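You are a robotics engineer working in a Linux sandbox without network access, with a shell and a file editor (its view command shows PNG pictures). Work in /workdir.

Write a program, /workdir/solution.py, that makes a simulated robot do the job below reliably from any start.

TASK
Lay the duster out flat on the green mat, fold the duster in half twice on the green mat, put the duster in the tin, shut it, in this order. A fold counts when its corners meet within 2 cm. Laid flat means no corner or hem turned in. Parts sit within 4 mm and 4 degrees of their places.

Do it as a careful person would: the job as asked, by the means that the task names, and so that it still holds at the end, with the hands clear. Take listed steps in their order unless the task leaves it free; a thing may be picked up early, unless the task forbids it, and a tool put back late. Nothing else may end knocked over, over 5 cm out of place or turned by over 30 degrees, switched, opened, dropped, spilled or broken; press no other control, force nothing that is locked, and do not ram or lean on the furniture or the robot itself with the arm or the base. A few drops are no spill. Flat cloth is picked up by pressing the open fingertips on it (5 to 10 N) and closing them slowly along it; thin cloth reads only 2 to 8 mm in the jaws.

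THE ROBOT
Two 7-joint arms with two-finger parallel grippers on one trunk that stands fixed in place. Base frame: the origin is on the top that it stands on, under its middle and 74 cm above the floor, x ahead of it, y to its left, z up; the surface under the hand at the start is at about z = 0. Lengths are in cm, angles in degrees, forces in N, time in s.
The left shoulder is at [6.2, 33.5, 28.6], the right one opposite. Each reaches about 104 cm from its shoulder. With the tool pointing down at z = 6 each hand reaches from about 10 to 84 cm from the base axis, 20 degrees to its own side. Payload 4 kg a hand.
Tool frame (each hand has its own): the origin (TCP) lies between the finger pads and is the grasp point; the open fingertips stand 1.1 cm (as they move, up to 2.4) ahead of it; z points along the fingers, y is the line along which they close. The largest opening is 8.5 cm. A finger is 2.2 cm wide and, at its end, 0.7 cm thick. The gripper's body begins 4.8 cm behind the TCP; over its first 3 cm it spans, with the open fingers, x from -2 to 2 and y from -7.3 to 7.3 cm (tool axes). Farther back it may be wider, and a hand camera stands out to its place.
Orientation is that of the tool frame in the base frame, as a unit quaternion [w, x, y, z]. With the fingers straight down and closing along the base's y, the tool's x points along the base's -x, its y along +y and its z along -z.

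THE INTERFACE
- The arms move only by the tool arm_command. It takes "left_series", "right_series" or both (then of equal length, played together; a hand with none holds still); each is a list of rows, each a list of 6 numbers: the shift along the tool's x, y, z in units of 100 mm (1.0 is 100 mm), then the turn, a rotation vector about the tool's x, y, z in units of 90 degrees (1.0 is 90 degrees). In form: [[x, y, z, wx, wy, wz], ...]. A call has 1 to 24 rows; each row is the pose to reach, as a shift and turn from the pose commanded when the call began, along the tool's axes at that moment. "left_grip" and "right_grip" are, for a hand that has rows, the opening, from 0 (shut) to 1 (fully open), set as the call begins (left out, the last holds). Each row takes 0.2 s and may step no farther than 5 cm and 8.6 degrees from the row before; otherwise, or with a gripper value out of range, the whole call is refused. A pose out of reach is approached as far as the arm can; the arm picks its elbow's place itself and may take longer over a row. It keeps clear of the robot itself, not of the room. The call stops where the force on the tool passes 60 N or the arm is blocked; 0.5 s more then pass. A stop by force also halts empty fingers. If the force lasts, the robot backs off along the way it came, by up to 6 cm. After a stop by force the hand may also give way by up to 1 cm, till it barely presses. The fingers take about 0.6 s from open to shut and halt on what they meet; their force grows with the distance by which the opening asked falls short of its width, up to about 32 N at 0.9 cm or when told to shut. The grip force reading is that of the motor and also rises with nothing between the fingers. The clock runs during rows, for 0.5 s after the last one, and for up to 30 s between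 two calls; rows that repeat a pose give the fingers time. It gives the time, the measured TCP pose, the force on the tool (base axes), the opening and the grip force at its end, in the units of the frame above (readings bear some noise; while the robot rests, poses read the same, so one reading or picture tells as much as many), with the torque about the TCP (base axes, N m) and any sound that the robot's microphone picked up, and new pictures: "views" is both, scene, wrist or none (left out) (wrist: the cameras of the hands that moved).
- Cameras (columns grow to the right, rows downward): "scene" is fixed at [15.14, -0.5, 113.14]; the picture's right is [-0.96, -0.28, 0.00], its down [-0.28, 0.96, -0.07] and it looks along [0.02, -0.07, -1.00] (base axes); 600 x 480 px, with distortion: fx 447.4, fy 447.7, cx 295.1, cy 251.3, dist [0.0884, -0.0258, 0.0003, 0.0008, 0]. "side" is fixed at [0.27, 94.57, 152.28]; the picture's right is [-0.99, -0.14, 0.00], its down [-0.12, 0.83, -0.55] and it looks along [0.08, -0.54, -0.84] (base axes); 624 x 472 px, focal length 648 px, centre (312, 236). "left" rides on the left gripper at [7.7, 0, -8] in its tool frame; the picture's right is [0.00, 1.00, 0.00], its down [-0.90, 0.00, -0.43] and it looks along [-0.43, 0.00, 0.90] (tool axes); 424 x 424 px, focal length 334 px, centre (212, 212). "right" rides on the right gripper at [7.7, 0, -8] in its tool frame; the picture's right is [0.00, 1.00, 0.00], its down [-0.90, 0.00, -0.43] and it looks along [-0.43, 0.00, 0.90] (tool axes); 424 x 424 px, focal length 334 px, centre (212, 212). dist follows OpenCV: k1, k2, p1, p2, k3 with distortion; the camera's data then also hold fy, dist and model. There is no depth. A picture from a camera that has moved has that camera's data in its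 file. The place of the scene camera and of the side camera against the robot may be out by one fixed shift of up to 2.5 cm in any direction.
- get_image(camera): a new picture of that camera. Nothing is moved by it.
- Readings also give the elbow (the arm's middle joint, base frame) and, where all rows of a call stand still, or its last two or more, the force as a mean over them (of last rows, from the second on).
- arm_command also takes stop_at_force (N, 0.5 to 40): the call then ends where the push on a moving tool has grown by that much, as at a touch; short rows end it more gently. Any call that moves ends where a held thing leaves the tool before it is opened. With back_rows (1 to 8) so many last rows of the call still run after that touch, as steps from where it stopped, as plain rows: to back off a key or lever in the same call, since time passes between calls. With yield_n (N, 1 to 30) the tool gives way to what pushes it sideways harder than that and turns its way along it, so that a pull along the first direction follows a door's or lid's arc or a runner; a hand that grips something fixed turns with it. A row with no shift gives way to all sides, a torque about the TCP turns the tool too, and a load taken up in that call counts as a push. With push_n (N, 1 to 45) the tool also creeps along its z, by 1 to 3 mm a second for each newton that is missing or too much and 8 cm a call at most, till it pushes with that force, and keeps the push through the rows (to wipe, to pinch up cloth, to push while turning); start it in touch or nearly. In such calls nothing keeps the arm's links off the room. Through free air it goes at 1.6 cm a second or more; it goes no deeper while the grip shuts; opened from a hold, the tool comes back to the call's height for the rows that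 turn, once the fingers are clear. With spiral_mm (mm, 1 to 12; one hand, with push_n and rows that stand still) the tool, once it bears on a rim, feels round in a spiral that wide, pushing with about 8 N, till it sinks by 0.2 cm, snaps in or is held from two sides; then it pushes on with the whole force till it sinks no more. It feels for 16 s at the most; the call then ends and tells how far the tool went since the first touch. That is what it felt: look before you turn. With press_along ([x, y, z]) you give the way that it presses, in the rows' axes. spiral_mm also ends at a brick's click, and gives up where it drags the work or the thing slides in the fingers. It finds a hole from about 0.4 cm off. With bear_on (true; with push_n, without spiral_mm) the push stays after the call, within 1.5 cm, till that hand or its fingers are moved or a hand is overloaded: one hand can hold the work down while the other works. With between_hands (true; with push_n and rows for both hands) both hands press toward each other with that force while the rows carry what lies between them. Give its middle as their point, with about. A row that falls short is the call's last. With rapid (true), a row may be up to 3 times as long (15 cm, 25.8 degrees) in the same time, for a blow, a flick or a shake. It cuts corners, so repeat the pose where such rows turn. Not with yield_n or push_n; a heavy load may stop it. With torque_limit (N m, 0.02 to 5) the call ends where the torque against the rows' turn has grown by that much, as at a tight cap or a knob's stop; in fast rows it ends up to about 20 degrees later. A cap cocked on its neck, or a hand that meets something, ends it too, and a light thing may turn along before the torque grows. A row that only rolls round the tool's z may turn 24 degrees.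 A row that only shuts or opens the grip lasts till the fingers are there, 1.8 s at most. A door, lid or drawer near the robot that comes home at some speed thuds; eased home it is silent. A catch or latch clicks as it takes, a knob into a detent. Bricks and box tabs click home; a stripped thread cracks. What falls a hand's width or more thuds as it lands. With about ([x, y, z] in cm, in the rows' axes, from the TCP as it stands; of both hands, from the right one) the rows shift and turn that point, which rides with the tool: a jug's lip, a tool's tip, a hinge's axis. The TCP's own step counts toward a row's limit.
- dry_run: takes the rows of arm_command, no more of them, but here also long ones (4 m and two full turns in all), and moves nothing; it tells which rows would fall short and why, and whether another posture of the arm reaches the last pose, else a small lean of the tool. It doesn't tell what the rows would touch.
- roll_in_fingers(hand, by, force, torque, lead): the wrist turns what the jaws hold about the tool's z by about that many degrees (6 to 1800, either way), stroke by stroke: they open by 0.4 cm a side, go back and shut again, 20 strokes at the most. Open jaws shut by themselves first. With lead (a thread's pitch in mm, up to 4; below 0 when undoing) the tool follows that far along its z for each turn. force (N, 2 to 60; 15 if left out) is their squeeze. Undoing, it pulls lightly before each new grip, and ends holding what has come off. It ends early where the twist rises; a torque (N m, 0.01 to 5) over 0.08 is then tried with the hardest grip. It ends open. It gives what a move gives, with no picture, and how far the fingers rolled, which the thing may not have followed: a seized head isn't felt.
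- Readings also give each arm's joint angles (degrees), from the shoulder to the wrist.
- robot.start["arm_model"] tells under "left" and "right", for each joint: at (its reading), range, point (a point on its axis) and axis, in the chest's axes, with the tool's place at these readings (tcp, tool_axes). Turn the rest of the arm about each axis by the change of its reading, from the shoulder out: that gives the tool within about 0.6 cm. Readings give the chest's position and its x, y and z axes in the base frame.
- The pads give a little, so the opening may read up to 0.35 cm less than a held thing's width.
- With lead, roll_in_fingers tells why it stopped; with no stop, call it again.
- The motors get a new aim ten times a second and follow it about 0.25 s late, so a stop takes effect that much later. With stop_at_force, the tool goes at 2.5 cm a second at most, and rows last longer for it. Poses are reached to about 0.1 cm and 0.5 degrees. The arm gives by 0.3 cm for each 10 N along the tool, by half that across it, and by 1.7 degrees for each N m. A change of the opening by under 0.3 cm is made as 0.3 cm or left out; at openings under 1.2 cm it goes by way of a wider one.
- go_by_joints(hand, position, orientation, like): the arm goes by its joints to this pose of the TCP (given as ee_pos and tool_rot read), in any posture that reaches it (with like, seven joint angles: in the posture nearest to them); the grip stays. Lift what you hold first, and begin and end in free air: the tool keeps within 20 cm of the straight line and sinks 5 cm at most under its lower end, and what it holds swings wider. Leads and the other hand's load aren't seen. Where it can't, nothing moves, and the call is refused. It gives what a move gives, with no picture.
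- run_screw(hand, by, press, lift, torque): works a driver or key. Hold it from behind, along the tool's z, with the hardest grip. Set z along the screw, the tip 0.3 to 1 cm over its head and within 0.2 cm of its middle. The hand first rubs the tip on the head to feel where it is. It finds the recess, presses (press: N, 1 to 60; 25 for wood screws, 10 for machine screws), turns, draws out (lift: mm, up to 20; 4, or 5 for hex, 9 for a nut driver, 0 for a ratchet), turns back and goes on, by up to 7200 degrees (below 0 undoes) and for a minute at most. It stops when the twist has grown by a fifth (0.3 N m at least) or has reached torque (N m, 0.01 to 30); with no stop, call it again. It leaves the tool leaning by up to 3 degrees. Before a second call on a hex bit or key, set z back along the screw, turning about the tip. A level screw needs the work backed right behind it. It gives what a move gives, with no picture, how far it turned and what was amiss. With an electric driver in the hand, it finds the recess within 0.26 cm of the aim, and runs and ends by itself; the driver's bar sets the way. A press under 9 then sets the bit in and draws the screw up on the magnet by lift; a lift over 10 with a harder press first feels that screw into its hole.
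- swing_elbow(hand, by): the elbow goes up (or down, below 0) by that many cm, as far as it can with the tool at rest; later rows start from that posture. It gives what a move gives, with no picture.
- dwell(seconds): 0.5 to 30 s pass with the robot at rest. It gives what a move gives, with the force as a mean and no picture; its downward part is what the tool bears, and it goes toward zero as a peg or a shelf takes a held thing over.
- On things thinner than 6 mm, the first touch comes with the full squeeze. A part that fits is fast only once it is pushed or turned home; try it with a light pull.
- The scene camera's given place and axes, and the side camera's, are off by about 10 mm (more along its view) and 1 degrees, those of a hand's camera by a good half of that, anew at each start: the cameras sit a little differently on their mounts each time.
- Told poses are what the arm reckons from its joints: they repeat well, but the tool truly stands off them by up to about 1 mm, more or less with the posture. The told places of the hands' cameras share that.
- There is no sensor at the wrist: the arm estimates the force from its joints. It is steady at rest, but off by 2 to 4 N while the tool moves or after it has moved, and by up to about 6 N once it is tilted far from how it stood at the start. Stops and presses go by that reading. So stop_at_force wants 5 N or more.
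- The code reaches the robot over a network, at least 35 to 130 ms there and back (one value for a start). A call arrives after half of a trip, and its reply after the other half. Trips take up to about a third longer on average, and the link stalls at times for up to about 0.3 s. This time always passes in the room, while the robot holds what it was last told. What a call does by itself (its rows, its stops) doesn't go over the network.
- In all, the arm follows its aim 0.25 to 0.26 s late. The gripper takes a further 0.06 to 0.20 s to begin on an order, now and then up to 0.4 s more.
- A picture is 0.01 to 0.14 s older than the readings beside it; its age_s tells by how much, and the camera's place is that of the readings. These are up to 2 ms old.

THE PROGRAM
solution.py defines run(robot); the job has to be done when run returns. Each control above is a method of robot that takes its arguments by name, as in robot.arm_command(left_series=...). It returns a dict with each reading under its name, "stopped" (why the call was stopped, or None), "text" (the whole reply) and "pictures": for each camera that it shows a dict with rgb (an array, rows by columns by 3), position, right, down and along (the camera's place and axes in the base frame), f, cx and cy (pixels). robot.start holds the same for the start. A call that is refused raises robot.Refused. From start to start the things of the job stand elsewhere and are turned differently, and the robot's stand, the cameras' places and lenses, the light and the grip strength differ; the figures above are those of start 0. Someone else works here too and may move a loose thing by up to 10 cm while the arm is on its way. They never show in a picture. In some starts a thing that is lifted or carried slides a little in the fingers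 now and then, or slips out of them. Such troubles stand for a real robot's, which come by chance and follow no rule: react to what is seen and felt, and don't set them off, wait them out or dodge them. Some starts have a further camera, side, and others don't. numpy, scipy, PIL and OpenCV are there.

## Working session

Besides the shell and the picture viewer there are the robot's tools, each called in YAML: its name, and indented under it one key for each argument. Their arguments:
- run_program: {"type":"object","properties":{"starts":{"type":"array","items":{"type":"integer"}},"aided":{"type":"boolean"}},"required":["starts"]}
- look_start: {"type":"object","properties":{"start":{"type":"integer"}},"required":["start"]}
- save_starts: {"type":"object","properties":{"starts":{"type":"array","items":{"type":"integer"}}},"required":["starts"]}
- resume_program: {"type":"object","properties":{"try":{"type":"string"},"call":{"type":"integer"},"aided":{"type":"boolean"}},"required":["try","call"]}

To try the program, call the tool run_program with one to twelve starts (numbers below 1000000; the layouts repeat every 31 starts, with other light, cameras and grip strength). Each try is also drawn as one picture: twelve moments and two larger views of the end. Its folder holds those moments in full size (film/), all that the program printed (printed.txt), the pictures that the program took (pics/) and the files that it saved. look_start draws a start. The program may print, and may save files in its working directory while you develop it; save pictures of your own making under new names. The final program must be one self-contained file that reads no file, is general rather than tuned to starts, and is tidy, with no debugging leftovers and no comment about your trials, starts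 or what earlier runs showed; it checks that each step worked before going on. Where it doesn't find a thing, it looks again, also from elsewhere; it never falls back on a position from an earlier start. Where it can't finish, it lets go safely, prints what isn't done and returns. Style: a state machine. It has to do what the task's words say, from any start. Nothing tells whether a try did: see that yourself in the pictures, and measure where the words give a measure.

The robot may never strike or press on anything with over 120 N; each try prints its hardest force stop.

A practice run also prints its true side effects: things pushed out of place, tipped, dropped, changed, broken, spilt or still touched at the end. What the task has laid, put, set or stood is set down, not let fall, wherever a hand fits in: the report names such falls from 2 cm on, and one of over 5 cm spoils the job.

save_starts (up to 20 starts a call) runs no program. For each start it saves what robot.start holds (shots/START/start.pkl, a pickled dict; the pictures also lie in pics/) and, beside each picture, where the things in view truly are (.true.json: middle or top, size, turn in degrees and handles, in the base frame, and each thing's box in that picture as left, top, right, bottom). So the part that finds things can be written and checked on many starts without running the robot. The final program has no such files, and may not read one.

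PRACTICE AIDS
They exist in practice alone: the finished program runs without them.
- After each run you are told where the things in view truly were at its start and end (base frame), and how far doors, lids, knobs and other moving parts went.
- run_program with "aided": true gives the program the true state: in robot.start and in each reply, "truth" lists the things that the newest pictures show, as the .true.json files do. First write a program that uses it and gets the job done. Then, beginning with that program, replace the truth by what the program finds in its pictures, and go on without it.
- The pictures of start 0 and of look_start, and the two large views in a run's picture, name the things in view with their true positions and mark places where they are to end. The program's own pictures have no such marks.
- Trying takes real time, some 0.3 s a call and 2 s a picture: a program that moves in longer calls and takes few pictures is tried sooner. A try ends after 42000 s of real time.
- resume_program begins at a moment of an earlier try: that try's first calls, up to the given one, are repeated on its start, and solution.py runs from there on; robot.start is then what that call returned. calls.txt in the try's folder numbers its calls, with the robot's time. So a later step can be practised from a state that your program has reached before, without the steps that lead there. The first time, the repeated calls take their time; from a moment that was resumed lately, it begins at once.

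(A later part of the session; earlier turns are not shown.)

run_program:
  starts: [7,9,10,11,12,13,16,17,18,20,21,22]
  aided: true

```text
start 7: the program ran to its end; ended at 554 s after 256 calls; force stops 0; side effects: none; picture: runs/029_start7/film.png
truly, at the start (base frame, cm): duster middle [9.1, -15.8, 1.7], its own corners [[3.7, -15.0, 0.1], [9.0, -26.4, 0.1], [13.0, -25.5, 0.3], [14.0, -2.2, 0.5]], 38% lying open; green mat top [15.0, 17.0, 0.2], turned -90.0 degrees; tin top [48.3, -1.7, 0.4], turned 23.0 degrees; tin middle [48.3, -1.7, 2.5], turned 23.0 degrees; tin lid middle [38.9, -34.9, 1.8], turned 36.0 degrees
truly, at the end (base frame, cm): duster middle [24.7, 12.9, 0.7], its own corners [[18.3, -0.9, 0.3], [10.8, 22.0, 2.4], [32.3, 28.4, 0.3], [34.8, 5.1, 0.7]], 79% lying open; green mat top [15.0, 17.0, 0.2], turned -90.0 degrees; tin top [54.4, -1.7, 0.4], turned 0.0 degrees; tin middle [54.4, -1.7, 2.5], turned 0.0 degrees; tin lid middle [38.9, -34.9, 1.8], turned 36.0 degrees; red battery cover middle [17.5, 64.0, 2.4], turned -90.0 degrees; inner frame middle [17.5, 64.0, 2.4], turned -90.0 degrees; keypad phone leaflet middle [43.4, 64.0, 13.3], turned -90.0 degrees; new screen middle [24.0, 46.5, 1.3], turned -90.0 degrees; screen rest middle [23.5, 46.5, 0.6], turned -90.0 degrees; yellow scrap tray middle [8.0, 45.5, 1.3], turned -90.0 degrees
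trouble the duster slipped out of the fingers

start 9: the program ran to its end; ended at 461 s after 208 calls; force stops 1, the hardest at 60 N; side effects: none; picture: runs/029_start9/film.png
truly, at the start (base frame, cm): duster middle [10.0, -14.5, 1.8], its own corners [[5.1, -11.8, 0.1], [12.5, -23.7, 0.1], [12.6, -24.7, 0.1], [13.1, -2.9, 0.3]], 33% lying open; green mat top [15.0, 17.0, 0.2], turned -90.0 degrees; tin top [43.8, -10.2, 0.4], turned -142.0 degrees; tin middle [43.8, -10.2, 2.5], turned -142.0 degrees; tin lid middle [36.9, -37.2, 1.8], turned -91.0 degrees
truly, at the end (base frame, cm): duster middle [26.4, 13.6, 0.5], its own corners [[9.6, 21.5, 0.3], [35.9, 26.3, 0.1], [43.7, 5.5, 0.7], [18.9, -2.0, 0.3]], 90% lying open; green mat top [15.0, 17.0, 0.2], turned -90.0 degrees; tin top [53.9, -10.2, 0.4], turned 180.0 degrees; tin middle [53.9, -10.2, 2.5], turned 180.0 degrees; tin lid middle [36.9, -37.2, 1.8], turned -91.0 degrees; red battery cover middle [17.5, 64.0, 2.4], turned -90.0 degrees; inner frame middle [17.5, 64.0, 2.4], turned -90.0 degrees; keypad phone leaflet middle [43.4, 64.0, 13.3], turned -90.0 degrees; new screen middle [24.0, 46.5, 1.3], turned -90.0 degrees; screen rest middle [23.5, 46.5, 0.6], turned -90.0 degrees; yellow scrap tray middle [8.0, 45.5, 1.3], turned -90.0 degrees

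start 10: the program ran to its end; ended at 515 s after 250 calls; force stops 0; side effects: none; picture: runs/029_start10/film.png
truly, at the start (base frame, cm): duster middle [7.4, -15.2, 1.6], its own corners [[7.5, -13.6, 0.1], [4.7, -24.4, 0.4], [7.4, -26.1, 0.1], [15.8, -4.5, 0.1]], 36% lying open; green mat top [15.0, 17.0, 0.2], turned -90.0 degrees; tin top [42.0, -10.4, 0.4], turned 20.0 degrees; tin middle [42.0, -10.4, 2.5], turned 20.0 degrees; tin lid middle [32.5, -38.0, 1.8], turned -82.0 degrees
truly, at the end (base frame, cm): duster middle [23.5, 18.7, 0.9], its own corners [[4.5, 20.1, 1.1], [27.5, 10.5, 0.3], [40.5, 26.2, 0.3], [25.6, 7.2, 1.4]], 47% lying open; green mat top [15.0, 17.0, 0.2], turned -90.0 degrees; tin top [54.0, -10.5, 0.4], turned 0.0 degrees; tin middle [54.0, -10.5, 2.5], turned 0.0 degrees; tin lid middle [32.5, -38.0, 1.8], turned -82.0 degrees; keypad phone leaflet middle [43.4, 64.0, 13.3], turned -90.0 degrees; new screen middle [24.0, 46.5, 1.3], turned -90.0 degrees; screen rest middle [23.5, 46.5, 0.6], turned -90.0 degrees; yellow scrap tray middle [8.0, 45.5, 1.3], turned -90.0 degrees

start 11: the program ran to its end; ended at 491 s after 251 calls; force stops 0; side effects: none; picture: runs/029_start11/film.png
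truly, at the start (base frame, cm): duster middle [7.4, -16.6, 1.5], its own corners [[6.2, -13.6, 0.1], [5.0, -26.4, 2.2], [8.5, -26.6, 0.1], [14.1, -4.7, 0.1]], 35% lying open; green mat top [15.0, 17.0, 0.2], turned -90.0 degrees; tin top [41.4, -9.1, 0.4], turned -145.0 degrees; tin middle [41.4, -9.1, 2.5], turned -145.0 degrees; tin lid middle [32.9, -38.6, 1.8], turned -163.0 degrees
truly, at the end (base frame, cm): duster middle [25.1, 13.3, 0.3], its own corners [[14.9, -2.6, 1.1], [8.8, 23.0, 1.7], [35.1, 29.4, 1.0], [41.6, 3.2, 0.5]], 97% lying open; green mat top [15.0, 17.0, 0.2], turned -90.0 degrees; tin top [49.6, -19.2, 0.4], turned -145.0 degrees; tin middle [49.6, -19.2, 2.5], turned -145.0 degrees; tin lid middle [32.9, -38.6, 1.8], turned -163.0 degrees; red battery cover middle [17.5, 64.0, 2.4], turned -90.0 degrees; inner frame middle [17.5, 64.0, 2.4], turned -90.0 degrees; keypad phone leaflet middle [43.4, 64.0, 13.3], turned -90.0 degrees; new screen middle [24.0, 46.5, 1.3], turned -90.0 degrees; screen rest middle [23.5, 46.5, 0.6], turned -90.0 degrees; yellow scrap tray middle [8.0, 45.5, 1.3], turned -90.0 degrees

start 12: the program ran to its end; ended at 616 s after 296 calls; force stops 0; side effects: none; picture: runs/029_start12/film.png
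truly, at the start (base frame, cm): duster middle [9.6, -16.7, 1.7], its own corners [[4.2, -14.1, 0.1], [10.2, -26.0, 0.5], [14.6, -26.5, 0.1], [15.7, -4.3, 0.1]], 40% lying open; green mat top [15.0, 17.0, 0.2], turned -90.0 degrees; tin top [46.4, -12.5, 0.4], turned 16.0 degrees; tin middle [46.4, -12.5, 2.5], turned 16.0 degrees; tin lid middle [38.1, -39.3, 1.8], turned 62.0 degrees
truly, at the end (base frame, cm): duster middle [25.0, 21.2, 2.0], its own corners [[16.1, 17.8, 2.5], [19.1, 14.9, 1.2], [29.6, 17.2, 3.5], [31.6, 24.0, 3.8]], 19% lying open; green mat top [15.0, 17.0, 0.2], turned -90.0 degrees; tin top [50.6, -18.4, 0.4], turned 16.0 degrees; tin middle [50.6, -18.4, 2.5], turned 16.0 degrees; tin lid middle [38.1, -39.3, 1.8], turned 62.0 degrees; keypad phone leaflet middle [43.4, 64.0, 13.3], turned -90.0 degrees; new screen middle [24.0, 46.5, 1.3], turned -90.0 degrees; screen rest middle [23.5, 46.5, 0.6], turned -90.0 degrees; yellow scrap tray middle [8.0, 45.5, 1.3], turned -90.0 degrees
trouble the duster slipped out of the fingers
trouble the duster slipped out of the fingers

start 13: the program ran to its end; ended at 540 s after 280 calls; force stops 0; side effects: none; picture: runs/029_start13/film.png
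truly, at the start (base frame, cm): duster middle [11.0, -14.7, 1.9], its own corners [[5.2, -12.3, 0.1], [7.0, -22.9, 2.4], [15.6, -25.1, 0.7], [14.3, -2.1, 0.1]], 37% lying open; green mat top [15.0, 17.0, 0.2], turned -90.0 degrees; tin top [45.9, -3.6, 0.4], turned 78.0 degrees; tin middle [45.9, -3.6, 2.5], turned 78.0 degrees; tin lid middle [37.1, -37.6, 1.8], turned 18.0 degrees
truly, at the end (base frame, cm): duster middle [16.2, 17.0, 0.5], its own corners [[32.8, 8.5, 1.5], [23.8, 33.4, 0.3], [-0.4, 25.9, 0.5], [8.1, -0.4, 0.4]], 94% lying open; green mat top [15.0, 17.0, 0.2], turned -90.0 degrees; tin top [54.1, -3.6, 0.4], turned 90.0 degrees; tin middle [54.1, -3.6, 2.5], turned 90.0 degrees; tin lid middle [37.1, -37.6, 1.8], turned 18.0 degrees; red battery cover middle [17.5, 64.0, 2.4], turned -90.0 degrees; inner frame middle [17.5, 64.0, 2.4], turned -90.0 degrees; keypad phone leaflet middle [43.4, 64.0, 13.3], turned -90.0 degrees; new screen middle [24.0, 46.5, 1.3], turned -90.0 degrees; screen rest middle [23.5, 46.5, 0.6], turned -90.0 degrees; yellow scrap tray middle [8.0, 45.5, 1.3], turned -90.0 degrees
trouble the hands were stopped on their way
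trouble the duster slipped out of the fingers
trouble there is no room for the arms

start 16: the program ran to its end; ended at 466 s after 222 calls; force stops 0; side effects: none; picture: runs/029_start16/film.png
truly, at the start (base frame, cm): duster middle [6.5, -16.4, 1.9], its own corners [[2.0, -12.1, 0.1], [3.5, -24.8, 0.2], [3.7, -22.7, 0.3], [14.1, -4.4, 0.2]], 27% lying open; green mat top [15.0, 17.0, 0.2], turned -90.0 degrees; tin top [37.9, -13.7, 0.4], turned 18.0 degrees; tin middle [37.9, -13.7, 2.5], turned 18.0 degrees; tin lid middle [34.2, -42.9, 1.8], turned 23.0 degrees
truly, at the end (base frame, cm): duster middle [26.8, 15.5, 1.0], its own corners [[36.7, 11.5, 0.1], [20.0, -0.6, 0.5], [10.4, 23.0, 0.6], [33.5, 27.0, 0.3]], 65% lying open; green mat top [15.0, 17.0, 0.2], turned -90.0 degrees; tin top [47.7, -19.9, 0.4], turned 17.0 degrees; tin middle [47.7, -19.9, 2.5], turned 17.0 degrees; tin lid middle [34.2, -42.9, 1.8], turned 23.0 degrees; inner frame middle [17.5, 64.0, 2.4], turned -90.0 degrees; keypad phone leaflet middle [43.4, 64.0, 13.3], turned -90.0 degrees; new screen middle [24.0, 46.5, 1.3], turned -90.0 degrees; screen rest middle [23.5, 46.5, 0.6], turned -90.0 degrees; yellow scrap tray middle [8.0, 45.5, 1.3], turned -90.0 degrees

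start 17: the program ran to its end; ended at 451 s after 212 calls; force stops 0; side effects: none; picture: runs/029_start17/film.png
truly, at the start (base frame, cm): duster middle [5.8, -16.9, 1.6], its own corners [[4.5, -13.2, 0.1], [4.4, -25.8, 0.2], [6.6, -27.1, 0.1], [14.0, -6.1, 0.1]], 34% lying open; green mat top [15.0, 17.0, 0.2], turned -90.0 degrees; tin top [36.8, -12.3, 0.4], turned -82.0 degrees; tin middle [36.8, -12.3, 2.5], turned -82.0 degrees; tin lid middle [41.7, -38.4, 1.8], turned 111.0 degrees
truly, at the end (base frame, cm): duster middle [25.0, 14.4, 0.9], its own corners [[8.7, 22.5, 1.8], [21.2, 3.5, 0.4], [39.9, 2.8, 0.3], [33.5, 28.5, 2.2]], 71% lying open; green mat top [15.0, 17.0, 0.2], turned -90.0 degrees; tin top [52.9, -12.3, 0.4], turned -90.0 degrees; tin middle [52.9, -12.3, 2.5], turned -90.0 degrees; tin lid middle [41.7, -38.4, 1.8], turned 111.0 degrees; red battery cover middle [17.5, 64.0, 2.4], turned -90.0 degrees; inner frame middle [17.5, 64.0, 2.4], turned -90.0 degrees; keypad phone leaflet middle [43.4, 64.0, 13.3], turned -90.0 degrees; new screen middle [24.0, 46.5, 1.3], turned -90.0 degrees; screen rest middle [23.5, 46.5, 0.6], turned -90.0 degrees; yellow scrap tray middle [8.0, 45.5, 1.3], turned -90.0 degrees

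start 18: the program ran to its end; ended at 452 s after 218 calls; force stops 0; side effects: none; picture: runs/029_start18/film.png
truly, at the start (base frame, cm): duster middle [5.9, -16.4, 1.6], its own corners [[1.4, -11.7, 0.1], [3.3, -25.5, 0.5], [10.5, -27.0, 2.5], [10.3, -3.1, 0.1]], 38% lying open; green mat top [15.0, 17.0, 0.2], turned -90.0 degrees; tin top [48.5, 1.0, 0.4], turned -90.0 degrees; tin middle [48.5, 1.0, 2.5], turned -90.0 degrees; tin lid middle [31.1, -39.0, 1.8], turned -119.0 degrees
truly, at the end (base frame, cm): duster middle [25.5, 12.0, 0.6], its own corners [[9.5, 21.1, 1.3], [15.0, -2.3, 0.1], [41.7, 3.4, 0.2], [34.1, 28.3, 0.7]], 85% lying open; green mat top [15.0, 17.0, 0.2], turned -90.0 degrees; tin top [54.1, 4.3, 0.4], turned -90.0 degrees; tin middle [54.1, 4.3, 2.5], turned -90.0 degrees; tin lid middle [31.1, -39.0, 1.8], turned -119.0 degrees; red battery cover middle [17.5, 64.0, 2.4], turned -90.0 degrees; inner frame middle [17.5, 64.0, 2.4], turned -90.0 degrees; keypad phone leaflet middle [43.4, 64.0, 13.3], turned -90.0 degrees; new screen middle [24.0, 46.5, 1.3], turned -90.0 degrees; screen rest middle [23.5, 46.5, 0.6], turned -90.0 degrees; yellow scrap tray middle [8.0, 45.5, 1.3], turned -90.0 degrees

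start 20: the program ran to its end; ended at 570 s after 257 calls; force stops 0; side effects: none; picture: runs/029_start20/film.png
truly, at the start (base frame, cm): duster middle [9.0, -16.4, 1.8], its own corners [[4.9, -11.6, 0.1], [5.7, -23.6, 0.2], [12.4, -27.9, 0.1], [15.7, -4.9, 0.2]], 35% lying open; green mat top [15.0, 17.0, 0.2], turned -90.0 degrees; tin top [48.9, 2.0, 0.4], turned 79.0 degrees; tin middle [48.9, 2.0, 2.5], turned 79.0 degrees; tin lid middle [39.7, -37.2, 1.8], turned -146.0 degrees
truly, at the end (base frame, cm): duster middle [30.6, 17.4, 1.4], its own corners [[25.0, 16.7, 0.6], [28.6, 2.9, 0.3], [32.2, 10.0, 0.3], [32.9, 29.4, 0.3]], 51% lying open; green mat top [15.0, 17.0, 0.2], turned -90.0 degrees; tin top [53.1, 2.0, 0.4], turned 90.0 degrees; tin middle [53.1, 2.0, 2.5], turned 90.0 degrees; tin lid middle [39.7, -37.2, 1.8], turned -146.0 degrees; new screen middle [24.0, 46.5, 1.3], turned -90.0 degrees; screen rest middle [23.5, 46.5, 0.6], turned -90.0 degrees; yellow scrap tray middle [8.0, 45.5, 1.3], turned -90.0 degrees; keypad phone leaflet middle [43.4, 64.0, 13.3], turned -90.0 degrees
trouble the left hand does not get through
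ENOUGH

start 21: the program ran to its end; ended at 543 s after 264 calls; force stops 0; side effects: none; picture: runs/029_start21/film.png
truly, at the start (base frame, cm): duster middle [9.9, -14.8, 1.7], its own corners [[5.4, -10.1, 0.1], [6.1, -22.1, 1.2], [11.0, -24.4, 3.0], [14.9, -2.1, 0.1]], 35% lying open; green mat top [15.0, 17.0, 0.2], turned -90.0 degrees; tin top [45.0, -9.9, 0.4], turned 134.0 degrees; tin middle [45.0, -9.9, 2.5], turned 134.0 degrees; tin lid middle [42.0, -38.3, 1.8], turned 36.0 degrees
truly, at the end (base frame, cm): duster middle [24.7, 16.9, 1.1], its own corners [[27.3, 27.5, 1.3], [18.4, 13.9, 3.2], [27.6, 24.2, 2.4], [35.1, 6.8, 1.5]], 38% lying open; green mat top [15.0, 17.0, 0.2], turned -90.0 degrees; tin top [53.2, -10.0, 0.4], turned 90.0 degrees; tin middle [53.2, -10.0, 2.5], turned 90.0 degrees; tin lid middle [42.0, -38.3, 1.8], turned 36.0 degrees; red battery cover middle [17.5, 64.0, 2.4], turned -90.0 degrees; keypad phone leaflet middle [43.4, 64.0, 13.3], turned -90.0 degrees; new screen middle [24.0, 46.5, 1.3], turned -90.0 degrees; screen rest middle [23.5, 46.5, 0.6], turned -90.0 degrees; yellow scrap tray middle [8.0, 45.5, 1.3], turned -90.0 degrees

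start 22: the program ran to its end; ended at 530 s after 242 calls; force stops 0; side effects: none; picture: runs/029_start22/film.png
truly, at the start (base frame, cm): duster middle [6.4, -16.7, 2.0], its own corners [[4.3, -12.2, 0.1], [3.0, -26.5, 0.1], [9.0, -27.5, 0.1], [12.1, -6.0, 0.1]], 35% lying open; green mat top [15.0, 17.0, 0.2], turned -90.0 degrees; tin top [36.5, -13.7, 0.4], turned 95.0 degrees; tin middle [36.5, -13.7, 2.5], turned 95.0 degrees; tin lid middle [34.8, -42.9, 1.8], turned 176.0 degrees
truly, at the end (base frame, cm): duster middle [31.9, -6.2, 1.4], its own corners [[43.5, -5.1, 0.1], [33.2, -9.0, 2.1], [30.8, -2.4, 0.9], [33.6, -3.6, 3.7]], 20% lying open; green mat top [15.0, 17.0, 0.2], turned -90.0 degrees; tin top [40.3, -21.6, 0.4], turned 95.0 degrees; tin middle [40.3, -21.6, 2.5], turned 95.0 degrees; tin lid middle [34.8, -42.9, 1.8], turned 176.0 degrees; keypad phone leaflet middle [43.4, 64.0, 13.3], turned -90.0 degrees; screen rest middle [23.5, 46.5, 0.6], turned -90.0 degrees; yellow scrap tray middle [8.0, 45.5, 1.3], turned -90.0 degrees
trouble the left hand does not get through
trouble the hands were stopped on their way
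```

```bash
cd /workdir && ls && ls dev && wc -l dev/*.py && cat mk.sh
```

```text
__pycache__
cal1.pkl
cal31.pkl
cal35.pkl
cal4.pkl
cal8.pkl
common.py
dev
dev_016
dev_025
dev_028
drift.py
f19.txt
f3.txt
final.py
ld.py
lg.py
m.png
m0.png
m1.png
m2.png
mk.sh
mon.py
o.py
off.py
pics
runs
shots
show.py
show2.py
solution.py
st.py
start0
sub.py
t1.py
t10.py
t2.py
t3.py
t4.py
t5.py
t6.py
t7.py
t8.py
t9.py
v.py
w.py
arms.py
cloth.py
core.py
eyes.py
fake.py
flat.py
fold.py
full.py
hands.py
lay1.py
lid1.py
main.py
old
scene.py
sight.py
spy.py
tin.py
x3.py
  195 dev/arms.py
  107 dev/cloth.py
  229 dev/core.py
   51 dev/eyes.py
   86 dev/fake.py
  128 dev/flat.py
   40 dev/fold.py
    1 dev/full.py
  139 dev/hands.py
   62 dev/lay1.py
   12 dev/lid1.py
  159 dev/main.py
  116 dev/scene.py
  191 dev/sight.py
   28 dev/spy.py
  125 dev/tin.py
   68 dev/x3.py
 1737 total
cd /workdir/dev; cat core.py sight.py cloth.py arms.py eyes.py scene.py hands.py flat.py fold.py tin.py main.py > ../final.py
if [ -n "$1" ]; then cat ../final.py spy.py x3.py $1.py > ../solution.py; else cp ../final.py ../solution.py; fi; cd ..; python3 -m py_compile solution.py
```

```bash
cd /workdir && cat dev/hands.py dev/flat.py dev/lay1.py
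```

```text
# ---------------------------------------------------------------- taking hold of cloth

# How far in from the edge the fingers stand, their opening and push, and whether they stand beside the cloth.
# Fingers on the cloth gather its top layer alone; fingers on both sides of a corner gather all layers.
Pinch = namedtuple("Pinch", "depth opening push beside askew", defaults=[0])
ON_TOP = Pinch(3.0, 3.6, 7.5, False)
AT_HEM = Pinch(2.0, 3.6, 7.5, False)
ROUND_CORNER = Pinch(1.4, 5.8, 4.0, True)
ROUND_PACKET = Pinch(1.9, 6.8, 4.0, True)
PRESSING = Pinch(3.2, 2.0, 5.0, False)
LEANS = np.array([pose((0, 0), 0, 0, lean, toward) for lean in (12, 26) for toward in range(0, 360, 45)] + [0 * UP])


class Hands:
    """The ways in which a hand takes, carries and lets go of cloth."""

    def __init__(self, arms, eyes, scene):
        self.arms, self.eyes, self.scene = arms, eyes, scene

    def options(self, hand, tip, pinch, later=()):
        """Poses with both fingertips level for a pinch at a tip, the best first, and their costs.

        later holds the (place, turn) pairs that the hand is to go on to.
        """
        spot, axis = tip.place + pinch.depth * unit(tip.inward), tip.inward + pinch.askew
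        twists = (0, -10, 10) if pinch.beside else (0, -12, 12, -24, 24)
        side, twist, lean = np.array(list(product((0, 180), twists, range(-22, 33, 6)))).T
        heights = 0.3 + self.scene.support(spot) + 1.1 * np.sin(np.radians(abs(lean)))
        poses = unwound(hand, [pose(spot, z, axis + s + t, l, axis + t) for z, s, t, l in zip(heights, side, twist, lean)])
        room = np.minimum(room_for(hand, poses, self.arms.boxes), room_for(hand, poses + 9 * UP, self.arms.boxes) + 1)
        cost = (twist / 24)**2 + (lean / 14)**2 + pinch.beside * (np.minimum(lean, 0) / 6)**2
        cost = cost + 2 * np.maximum(1.5 - room, 0)**2
        for (xy, turn), yaw in product(later, np.unique(poses[:, 3])):
            ends = pose(xy, 2.5, yaw + turn) + LEANS
            cramped = max(2 - room_for(hand, ends, self.arms.boxes).max(), 0)
            cost[poses[:, 3] == yaw] += (roll_excess(hand, xy, yaw + turn) / 8)**2 + cramped**2 / 2
        return poses[cost.argsort()], np.sort(cost)

    def nearer_hand(self, tip, pinch, later, rather):
        """The hand that can best work alone at a tip, its pose there and the cost of that."""
        best = {hand: [column[0] for column in self.options(hand, tip, pinch, later)] for hand in HANDS}
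        hand = min(HANDS, key=lambda h: best[h][1] + 2 * (h != rather))
        return hand, *best[hand]

    def hover(self, hand, p, opening):
        """Takes the hand over pose p, with its camera nearly above the fingertips' place, and looks."""
        over = np.array([p + pose(-back * unit(p[3]), 11, 0) for back in (5, 2.5, 0)])
        room = room_for(hand, over, self.arms.boxes, self.arms.balls(OTHER[hand]))
        self.arms.travel(hand, over[np.minimum(room, 1.5).argmax()], grip={hand: opening})
        return Outline([self.eyes.snap(hand, close=True)], p[:2], 9)

    def take(self, hand, p, tip, pinch, outline):
        """Looks again at a tip of the outline and pinches the cloth there."""
        for attempt in range(3):
            close = self.hover(hand, p, pinch.opening)
            again = close.tip_near(tip.place, 2.5) if tip.quality > 0 else None
            if again is not None:
                p = p + pose(again.place - tip.place, 0, 0)
                tip = again
            elif attempt == 0 and not self.arms.holds(OTHER[hand]) and close.differs(outline):
                raise Trouble("the duster is not where it was")
            if self.arms.pinch(hand, p + pose(0.4 * attempt * unit(tip.inward), 0, 0), pinch.opening, pinch.push + attempt):
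                return
            self.arms.move({hand: p + 6 * UP}, grip={hand: pinch.opening})
        raise Trouble("the duster does not come into the fingers")

    def carry(self, routes, **options):
        """Moves hands that hold the duster, and makes sure that they still do."""
        arrived = self.arms.glide(routes, fixed_end=False, step=2.5, **options)
        if not all(self.arms.holds(hand) for hand in routes):
            raise Trouble("the duster slipped out of the fingers")
        if not arrived:
            raise Trouble("the hands were stopped on their way")

    def let_go(self, hand):
        """Sets held cloth down, spreads it with the opening fingers and lifts the hand."""
        p, push = self.arms.where(hand), 4 + np.clip(self.arms.force(hand)[2], -1, 4)
        self.arms.touch(hand, p - UP * (p[2] + 0.4))
        self.arms.press(hand, [self.arms.where(hand)] * 4, push, grip={hand: 4.0})
        self.lift(hand)

    def lift(self, *hands):
        self.arms.glide({hand: self.arms.where(hand) + 10 * UP for hand in hands}, fixed_end=False)


class Pair:
    """Both hands holding the duster, on a line that runs from the right hand to the left."""

    def __init__(self, hands, tips, pinch, later):
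        """Plans the grips; later holds, by hand, the (place, turn) pairs that it is to go on to."""
        self.hands, self.arms, self.tips = hands, hands.arms, tips
        self.pinches = {"left": pinch, "right": pinch._replace(askew=-pinch.askew)}
        self.along = nearest(heading(tips["left"].place - tips["right"].place), 45)
        self.apart = np.clip(2 * (20 - dist(tips["left"].place, tips["right"].place)), 0, 12)
        (lefts, left_cost), (rights, right_cost) = (hands.options(h, tips[h], self.pinches[h], later[h]) for h in HANDS)
        i, k = np.indices((12, 12)).reshape(2, -1)
        leaning = rights[k] + pose((0, 0), 0, 0, self.apart, self.along + 180)
        gaps = ball_gap(arm_balls("left", lefts[i]), arm_balls("right", leaning))
        cost = left_cost[i] + right_cost[k] + 2 * np.maximum(1.5 - gaps, 0)**2
        self.cost, self.poses = cost.min(), {"left": lefts[i[cost.argmin()]], "right": rights[k[cost.argmin()]]}

    def take(self, outline):
        arms = self.arms
        self.hands.scene.park("left")
        self.hands.take("right", self.poses["right"], self.tips["right"], self.pinches["right"], outline)
        slack = 0.6 * self.pinches["right"].beside * unit(self.along)
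        self.hands.carry({"right": arms.where("right") + pose(slack, 0.4, 0, self.apart, self.along + 180)})
        self.hands.take("left", self.poses["left"], self.tips["left"], self.pinches["left"], outline)
        left, right = (arms.where(hand) for hand in HANDS)
        self.middle, self.span = (left + right)[:2] / 2, dist(left[:2], right[:2])
        self.along = nearest(heading((left - right)[:2]), self.along)
        self.yaws = {"left": left[3] - self.along, "right": right[3] - self.along}

    def routes(self, stops):
        """Poses for stops of (middle, height, heading of the line, lean to its left)."""
        return {hand: [pose(middle + side * self.span / 2 * unit(along), z, along + self.yaws[hand], lean, along + 90)
                       + pose((0, 0), 0, 0, side * self.apart, along) for middle, z, along, lean in stops]
                for hand, side in (("left", 1), ("right", -1))}

    def go(self, stops, **options):
        self.hands.carry(self.routes(stops), **options)
        self.middle, _, self.along, _ = stops[-1]

    def stretch(self, most):
        """Draws the hands apart till the cloth between them is taut."""
        goal = self.arms.where("left") + pose((most - self.span) * unit(self.along), 0, 0)
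        self.arms.move({"left": goal}, step=0.35, stop_at_force=5)
        self.span = dist(*(self.arms.where(hand)[:2] for hand in HANDS))
        self.apart *= self.span < 18

    def release(self, ahead, aside=0.0, down=0.0):
        """Opens the fingers a little, strokes the freed edge to the line's left and lifts the hands."""
        self.arms.hold(HANDS, 3, grip=dict.fromkeys(HANDS, 2.3))
        if ahead:
            self.arms.glide({hand: self.arms.where(hand) + pose(ahead * unit(self.along + 90) + side * aside * unit(self.along), -down, 0)
                             for hand, side in (("left", 1), ("right", -1))}, fixed_end=False, step=1.2)
        self.hands.lift(*HANDS)


# ---------------------------------------------------------------- laying flat

POSTS = (((6, 33), 4.7), ((0, 0), 5.4), ((6, -33), 4.7))
# Cloth that is laid face down leaves the fingers forward, and its edge ends so far ahead of them.
FLOP = 5.9
HEM_SPAN = 23.5
# Distance before the end, offset to the side away from the robot, and height, on the way down.
LAY_PATH = ((29, 3, 31), (25, 3, 26), (17, 2.5, 19), (8.5, 1, 11), (2.5, 0, 5), (0, 0, 2.2))
# Places against the mat's middle, each with the height at which hanging cloth passes it.
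DRAG_PATH = (((6, -22), 38), ((9, -10), 25), ((15, 1), 13), ((16.5, 13), 1.2))


def spare(sheet, mat):
    """How far (cm) a sheet lies inside the mat and off the robot's feet."""
    feet = [sheet.outside(np.array(centre)) - radius for centre, radius in POSTS]
    return min(0.5 - mat.outside(sheet.corners()).max(), *feet)


def resting_place(sheet, mat):
    """The place on the mat that has room for a sheet and takes the least turning."""
    def cost(v):
        room = min(spare(Rect(v[:2], v[2], sheet.size), mat), 1.5)
        return ((v[2] - sheet.yaw) / 40)**2 + dist(v[:2], sheet.centre) / 200 - room

    starts = [np.r_[mat.centre, sheet.yaw + turn] for turn in (-30, 0, 30)]
    fits = [minimize(cost, v, method="Nelder-Mead", options={"initial_simplex": v + np.eye(4, 3) * 3, "xatol": 0.05})
            for v in starts]
    v = min(fits, key=lambda fit: fit.fun).x
    return Rect(v[:2], v[2], sheet.size)


class Spreader:
    """Opens the duster and places it on the mat."""

    def __init__(self, hands):
        self.hands, self.arms, self.scene = hands, hands.arms, hands.scene

    def trail(self, hand, inward, hanging):
        """Draws the cloth that one hand holds over the mat, so that it trails behind and opens."""
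        start = self.arms.where(hand)
        route, place, facing = [start + UP * (max(38 - start[2], 0) if hanging else 0.4)], start[:2], inward
        for spot, z in DRAG_PATH[0 if hanging else 1:]:
            spot = self.scene.mat.at(*spot)
            facing = nearest(heading(place - spot) if len(route) > hanging else self.scene.mat.yaw - 105, facing)
            yaw = start[3] + facing - inward
            route.append(pose(spot, z if hanging else 1.2, yaw + roll_excess(hand, spot, yaw)))
            place = spot
        self.hands.carry({hand: route})
        self.hands.let_go(hand)

    def drag(self, outline, attempt):
        """Takes the duster by one point and trails it: flat where it lies before the mat, else hanging."""
        mat, tin = self.scene.mat, self.scene.tin
        way = unit(mat.yaw + 75)
        tips = outline.tips + [outline.farthest(heading(way) + turn) for turn in (0, -90, 180, 90)]
        hanging = attempt > 1 or (outline.centre - mat.centre) @ way > -15 or tin.outside(outline.rim).min() < 0.5
        if tin.outside(outline.centre) < 0:
            tips = [Tip(tin.centre - ON_TOP.depth * unit(tin.yaw), tin.yaw, 0)]
            self.scene.mind(self.scene.lid)
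        plans = []
        for tip in tips:
            later = [(mat.at(*DRAG_PATH[-1][0]), nearest(mat.yaw - 97 - tip.inward, 0))]
            hand, p, cost = self.hands.nearer_hand(tip, ON_TOP, later, "left")
            plans.append((cost - 3 * tip.quality - (0 if hanging else tip.place @ way), hand, p, tip))
        plans.sort(key=lambda plan: plan[0])
        _, hand, p, tip = plans[attempt % 2 if hanging and len(plans) > 1 else 0]
        self.scene.park(OTHER[hand])
        self.hands.take(hand, p, tip, ON_TOP, outline)
        self.trail(hand, tip.inward, hanging)
        self.scene.mind(tin, self.scene.lid)
        self.scene.duster = mat.at(11, -2)

    def plan_lay(self, outline, least):
        """The best pair of tips to lift the duster by, with the place to lay it; None if there is none."""
        mat, best = self.scene.mat, None
        for right, left in product(outline.tips, repeat=2):
            line = left.place - right.place
            along = nearest(heading(line), 45)
            if not (12 < np.linalg.norm(line) < SIDE + 2 and -45 < along < 125):
                continue
            askew = nearest(right.inward - along - 45, 0), nearest(left.inward - along - 135, 0)
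            merit = (right.quality + 0.1) * (left.quality + 0.1) * np.exp(-np.sum(np.square(askew)) / 60**2)
            if merit < least:
                continue
            sure = min(right.quality, left.quality) > 0.6
            sheet = Rect(mat.at(2.8, -1.6) if sure else mat.at(10, -4), mat.yaw + 10, SIDE)
            later = {hand: [(sheet.at(side * HEM_SPAN / 2, SIDE / 2 - FLOP + 2), sheet.yaw - along - skew)]
                     for hand, side, skew in zip(("right", "left"), (-1, 1), askew)}
            pair = Pair(self.hands, {"left": left, "right": right}, ROUND_CORNER, later)
            merit *= np.exp(-pair.cost / 8)
            if pair.cost < 12 and (best is None or merit > best[0]):
                best = merit, pair, sheet
        return best and best[1:]

    def lay(self, outline, pair, sheet):
        """Lifts the duster by two tips till it hangs, and lays it down with its upper face below."""
        pair.take(outline)
        pair.go([(pair.middle, 5, pair.along, 0)])
        for hand, square in (("right", 45), ("left", 135)):
            pair.yaws[hand] += nearest(square + pair.along - pair.tips[hand].inward, 0)
        pair.span = min(pair.span, HEM_SPAN)
        stops = [(sheet.at(aside, SIDE / 2 - FLOP - before), z, sheet.yaw, 0) for before, aside, z in LAY_PATH]
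        pair.go([(pair.middle, 20, pair.along, 0), (stops[0][0], 34, sheet.yaw, 0)])
        pair.stretch(HEM_SPAN)
        pair.go(stops[:1])
        pair.go(stops[1:])
        pair.release(3.5, 1.5)
        self.scene.duster = sheet.centre

    def tug(self, outline, sheet, tips):
        """Slides the corner that lies farthest inside its place out to it, under the pressing fingertips."""
        arms, goal = self.arms, resting_place(sheet, self.scene.mat)
        outward = np.array([unit(goal.yaw + 45 + 90 * k) for k in range(4)])
        wanted = goal.corners() - [tip.place for tip in tips]
        k = ((wanted * outward).sum(1) + 0.5 * np.linalg.norm(wanted, axis=1)).argmax()
        end, turn = goal.corners()[k] - PRESSING.depth * outward[k], goal.yaw - sheet.yaw
        tip = Tip(tips[k].place, sheet.yaw + 225 + 90 * k, 0)
        hand, p, _ = self.hands.nearer_hand(tip, PRESSING, [(end, turn)], "right")
        self.scene.park(OTHER[hand])
        if self.hands.hover(hand, p, PRESSING.opening).differs(outline):
            raise Trouble("the duster is not where it was")
        push = arms.bear_on(hand, p, PRESSING.opening, PRESSING.push) + PRESSING.push
        rows = arms.steer({hand: turned(arms.where(hand), end, turn)}, fixed_end=False)
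        arms.press(hand, arms.trace(rows, 1.8, 6)[hand], push)
        self.hands.lift(hand)
        self.scene.duster = goal.centre

AT_EDGE=Pinch(1.7,4.0,7.0,True,45)
VAR=dict(A=(45,False,ROUND_CORNER),B=(0,False,ROUND_CORNER),C=(-45,False,ROUND_CORNER),D=(-45,True,ROUND_CORNER),
         E=(0,False,AT_EDGE),F=(0,True,AT_EDGE._replace(askew=-45)))
def side_pic(job):
    if VIEWS: job.robot.get_image(camera='side')
def plan_lay(self,outline,least,v):
    a,up,pinch=VAR[v]; mat,best=self.scene.mat,None
    for right,left in product(outline.tips,repeat=2):
        line=left.place-right.place; along=nearest(heading(line),45)
        if not(12<np.linalg.norm(line)<SIDE+2 and -45<along<125): continue
        askew=nearest(right.inward-along-45,0),nearest(left.inward-along-135,0)
        merit=(right.quality+.1)*(left.quality+.1)*np.exp(-np.sum(np.square(askew))/60**2)
        if merit<least: continue
        sheet=Rect(mat.at(9,-3),mat.yaw+10,SIDE)
        tips={'left':left,'right':right}
        if up:
            tips={'left':right,'right':left}; along+=180
        sq={'right':a,'left':180-a}
        extra={h:nearest(sq[h]+along-tips[h].inward-pinch.askew*(1 if h=='left' else -1),0) for h in HANDS}
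        later={h:[(sheet.at(side*HEM_SPAN/2,SIDE/2-FLOP+2),sheet.yaw-along+extra[h])] for h,side in(('right',-1),('left',1))}
        pair=Pair(self.hands,tips,pinch,later); pair.along=along; pair.extra=extra
        note('   cand',v,fmt(pair),fmt(extra))
        merit*=np.exp(-pair.cost/8)
        if pair.cost<20 and (best is None or merit>best[0]): best=merit,pair,sheet
    return best and best[1:]
def lay(self,outline,pair,sheet,job):
    note('>> lay',fmt(pair))
    a0=pair.along; pair.take(outline)
    pair.span=min(pair.span,22.5)
    pair.go([(pair.middle,5,pair.along,0)])
    for h in HANDS: pair.yaws[h]+=pair.extra[h]+pair.along-a0
    stops=[(sheet.at(aside,SIDE/2-FLOP-before),z,sheet.yaw,0) for before,aside,z in LAY_PATH]
    n=int(abs(pair.along-sheet.yaw)//25)+1; m0,a0=pair.middle,pair.along
    pair.go([(m0,20,a0,0)]+[(m0+(stops[0][0]-m0)*(k/n)**2,35,a0+(sheet.yaw-a0)*k/n,0) for k in range(n==1,n+1)])
    pair.stretch(26.5); note('   span',fmt(pair.span))
    pair.go(stops[:1]); side_pic(job)
    pair.go(stops[1:]); side_pic(job)
    pair.release(3.5,1.5,1.0)
    self.scene.duster=sheet.centre
STARTS=[7,9,10,11,12,13,16,17,18,20,21,22]
LIMIT['real']=3000
def exp(job):
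    state='find_things'; idx=STARTS.index(startno()); sp=job.spreader; k=0; tugs=3; drags=0
    while state!='spread': state=getattr(job,state)()
    while k<4:
        if _tm.time()-job.robot.t0>LIMIT['real']: raise Enough
        note('STATE spread after call',job.robot.n); dump(job,'spread')
        try:
            o=job.scene.find_duster(); sheet=o.fit((SIDE,SIDE)); share=o.area/SIDE**2; short,over=o.misfit(sheet)
            if k and tugs<2 and 0.78<share<0.975:
                tugs+=1; sp.tug(o,sheet,o.corner_tips(sheet)); continue
            v='ABCDEF'[(idx+k*(3 if idx<6 else 2)+(k>1)*(idx<6))%6]
            plan=o.centre[1]>-5 and plan_lay(sp,o,0.02,v)
            if plan:
                note('>> '+v); k+=1; tugs=0; lay(sp,o,*plan,job)
            else: drags+=1; sp.drag(o,drags-1)
        except (Trouble,job.robot.Refused) as e:
            print('trouble',e); job.let_go(); drags+=.0
            drags=int(drags)
    job.scene.find_duster()
def run(robot): guarded(exp,begin(robot))
```

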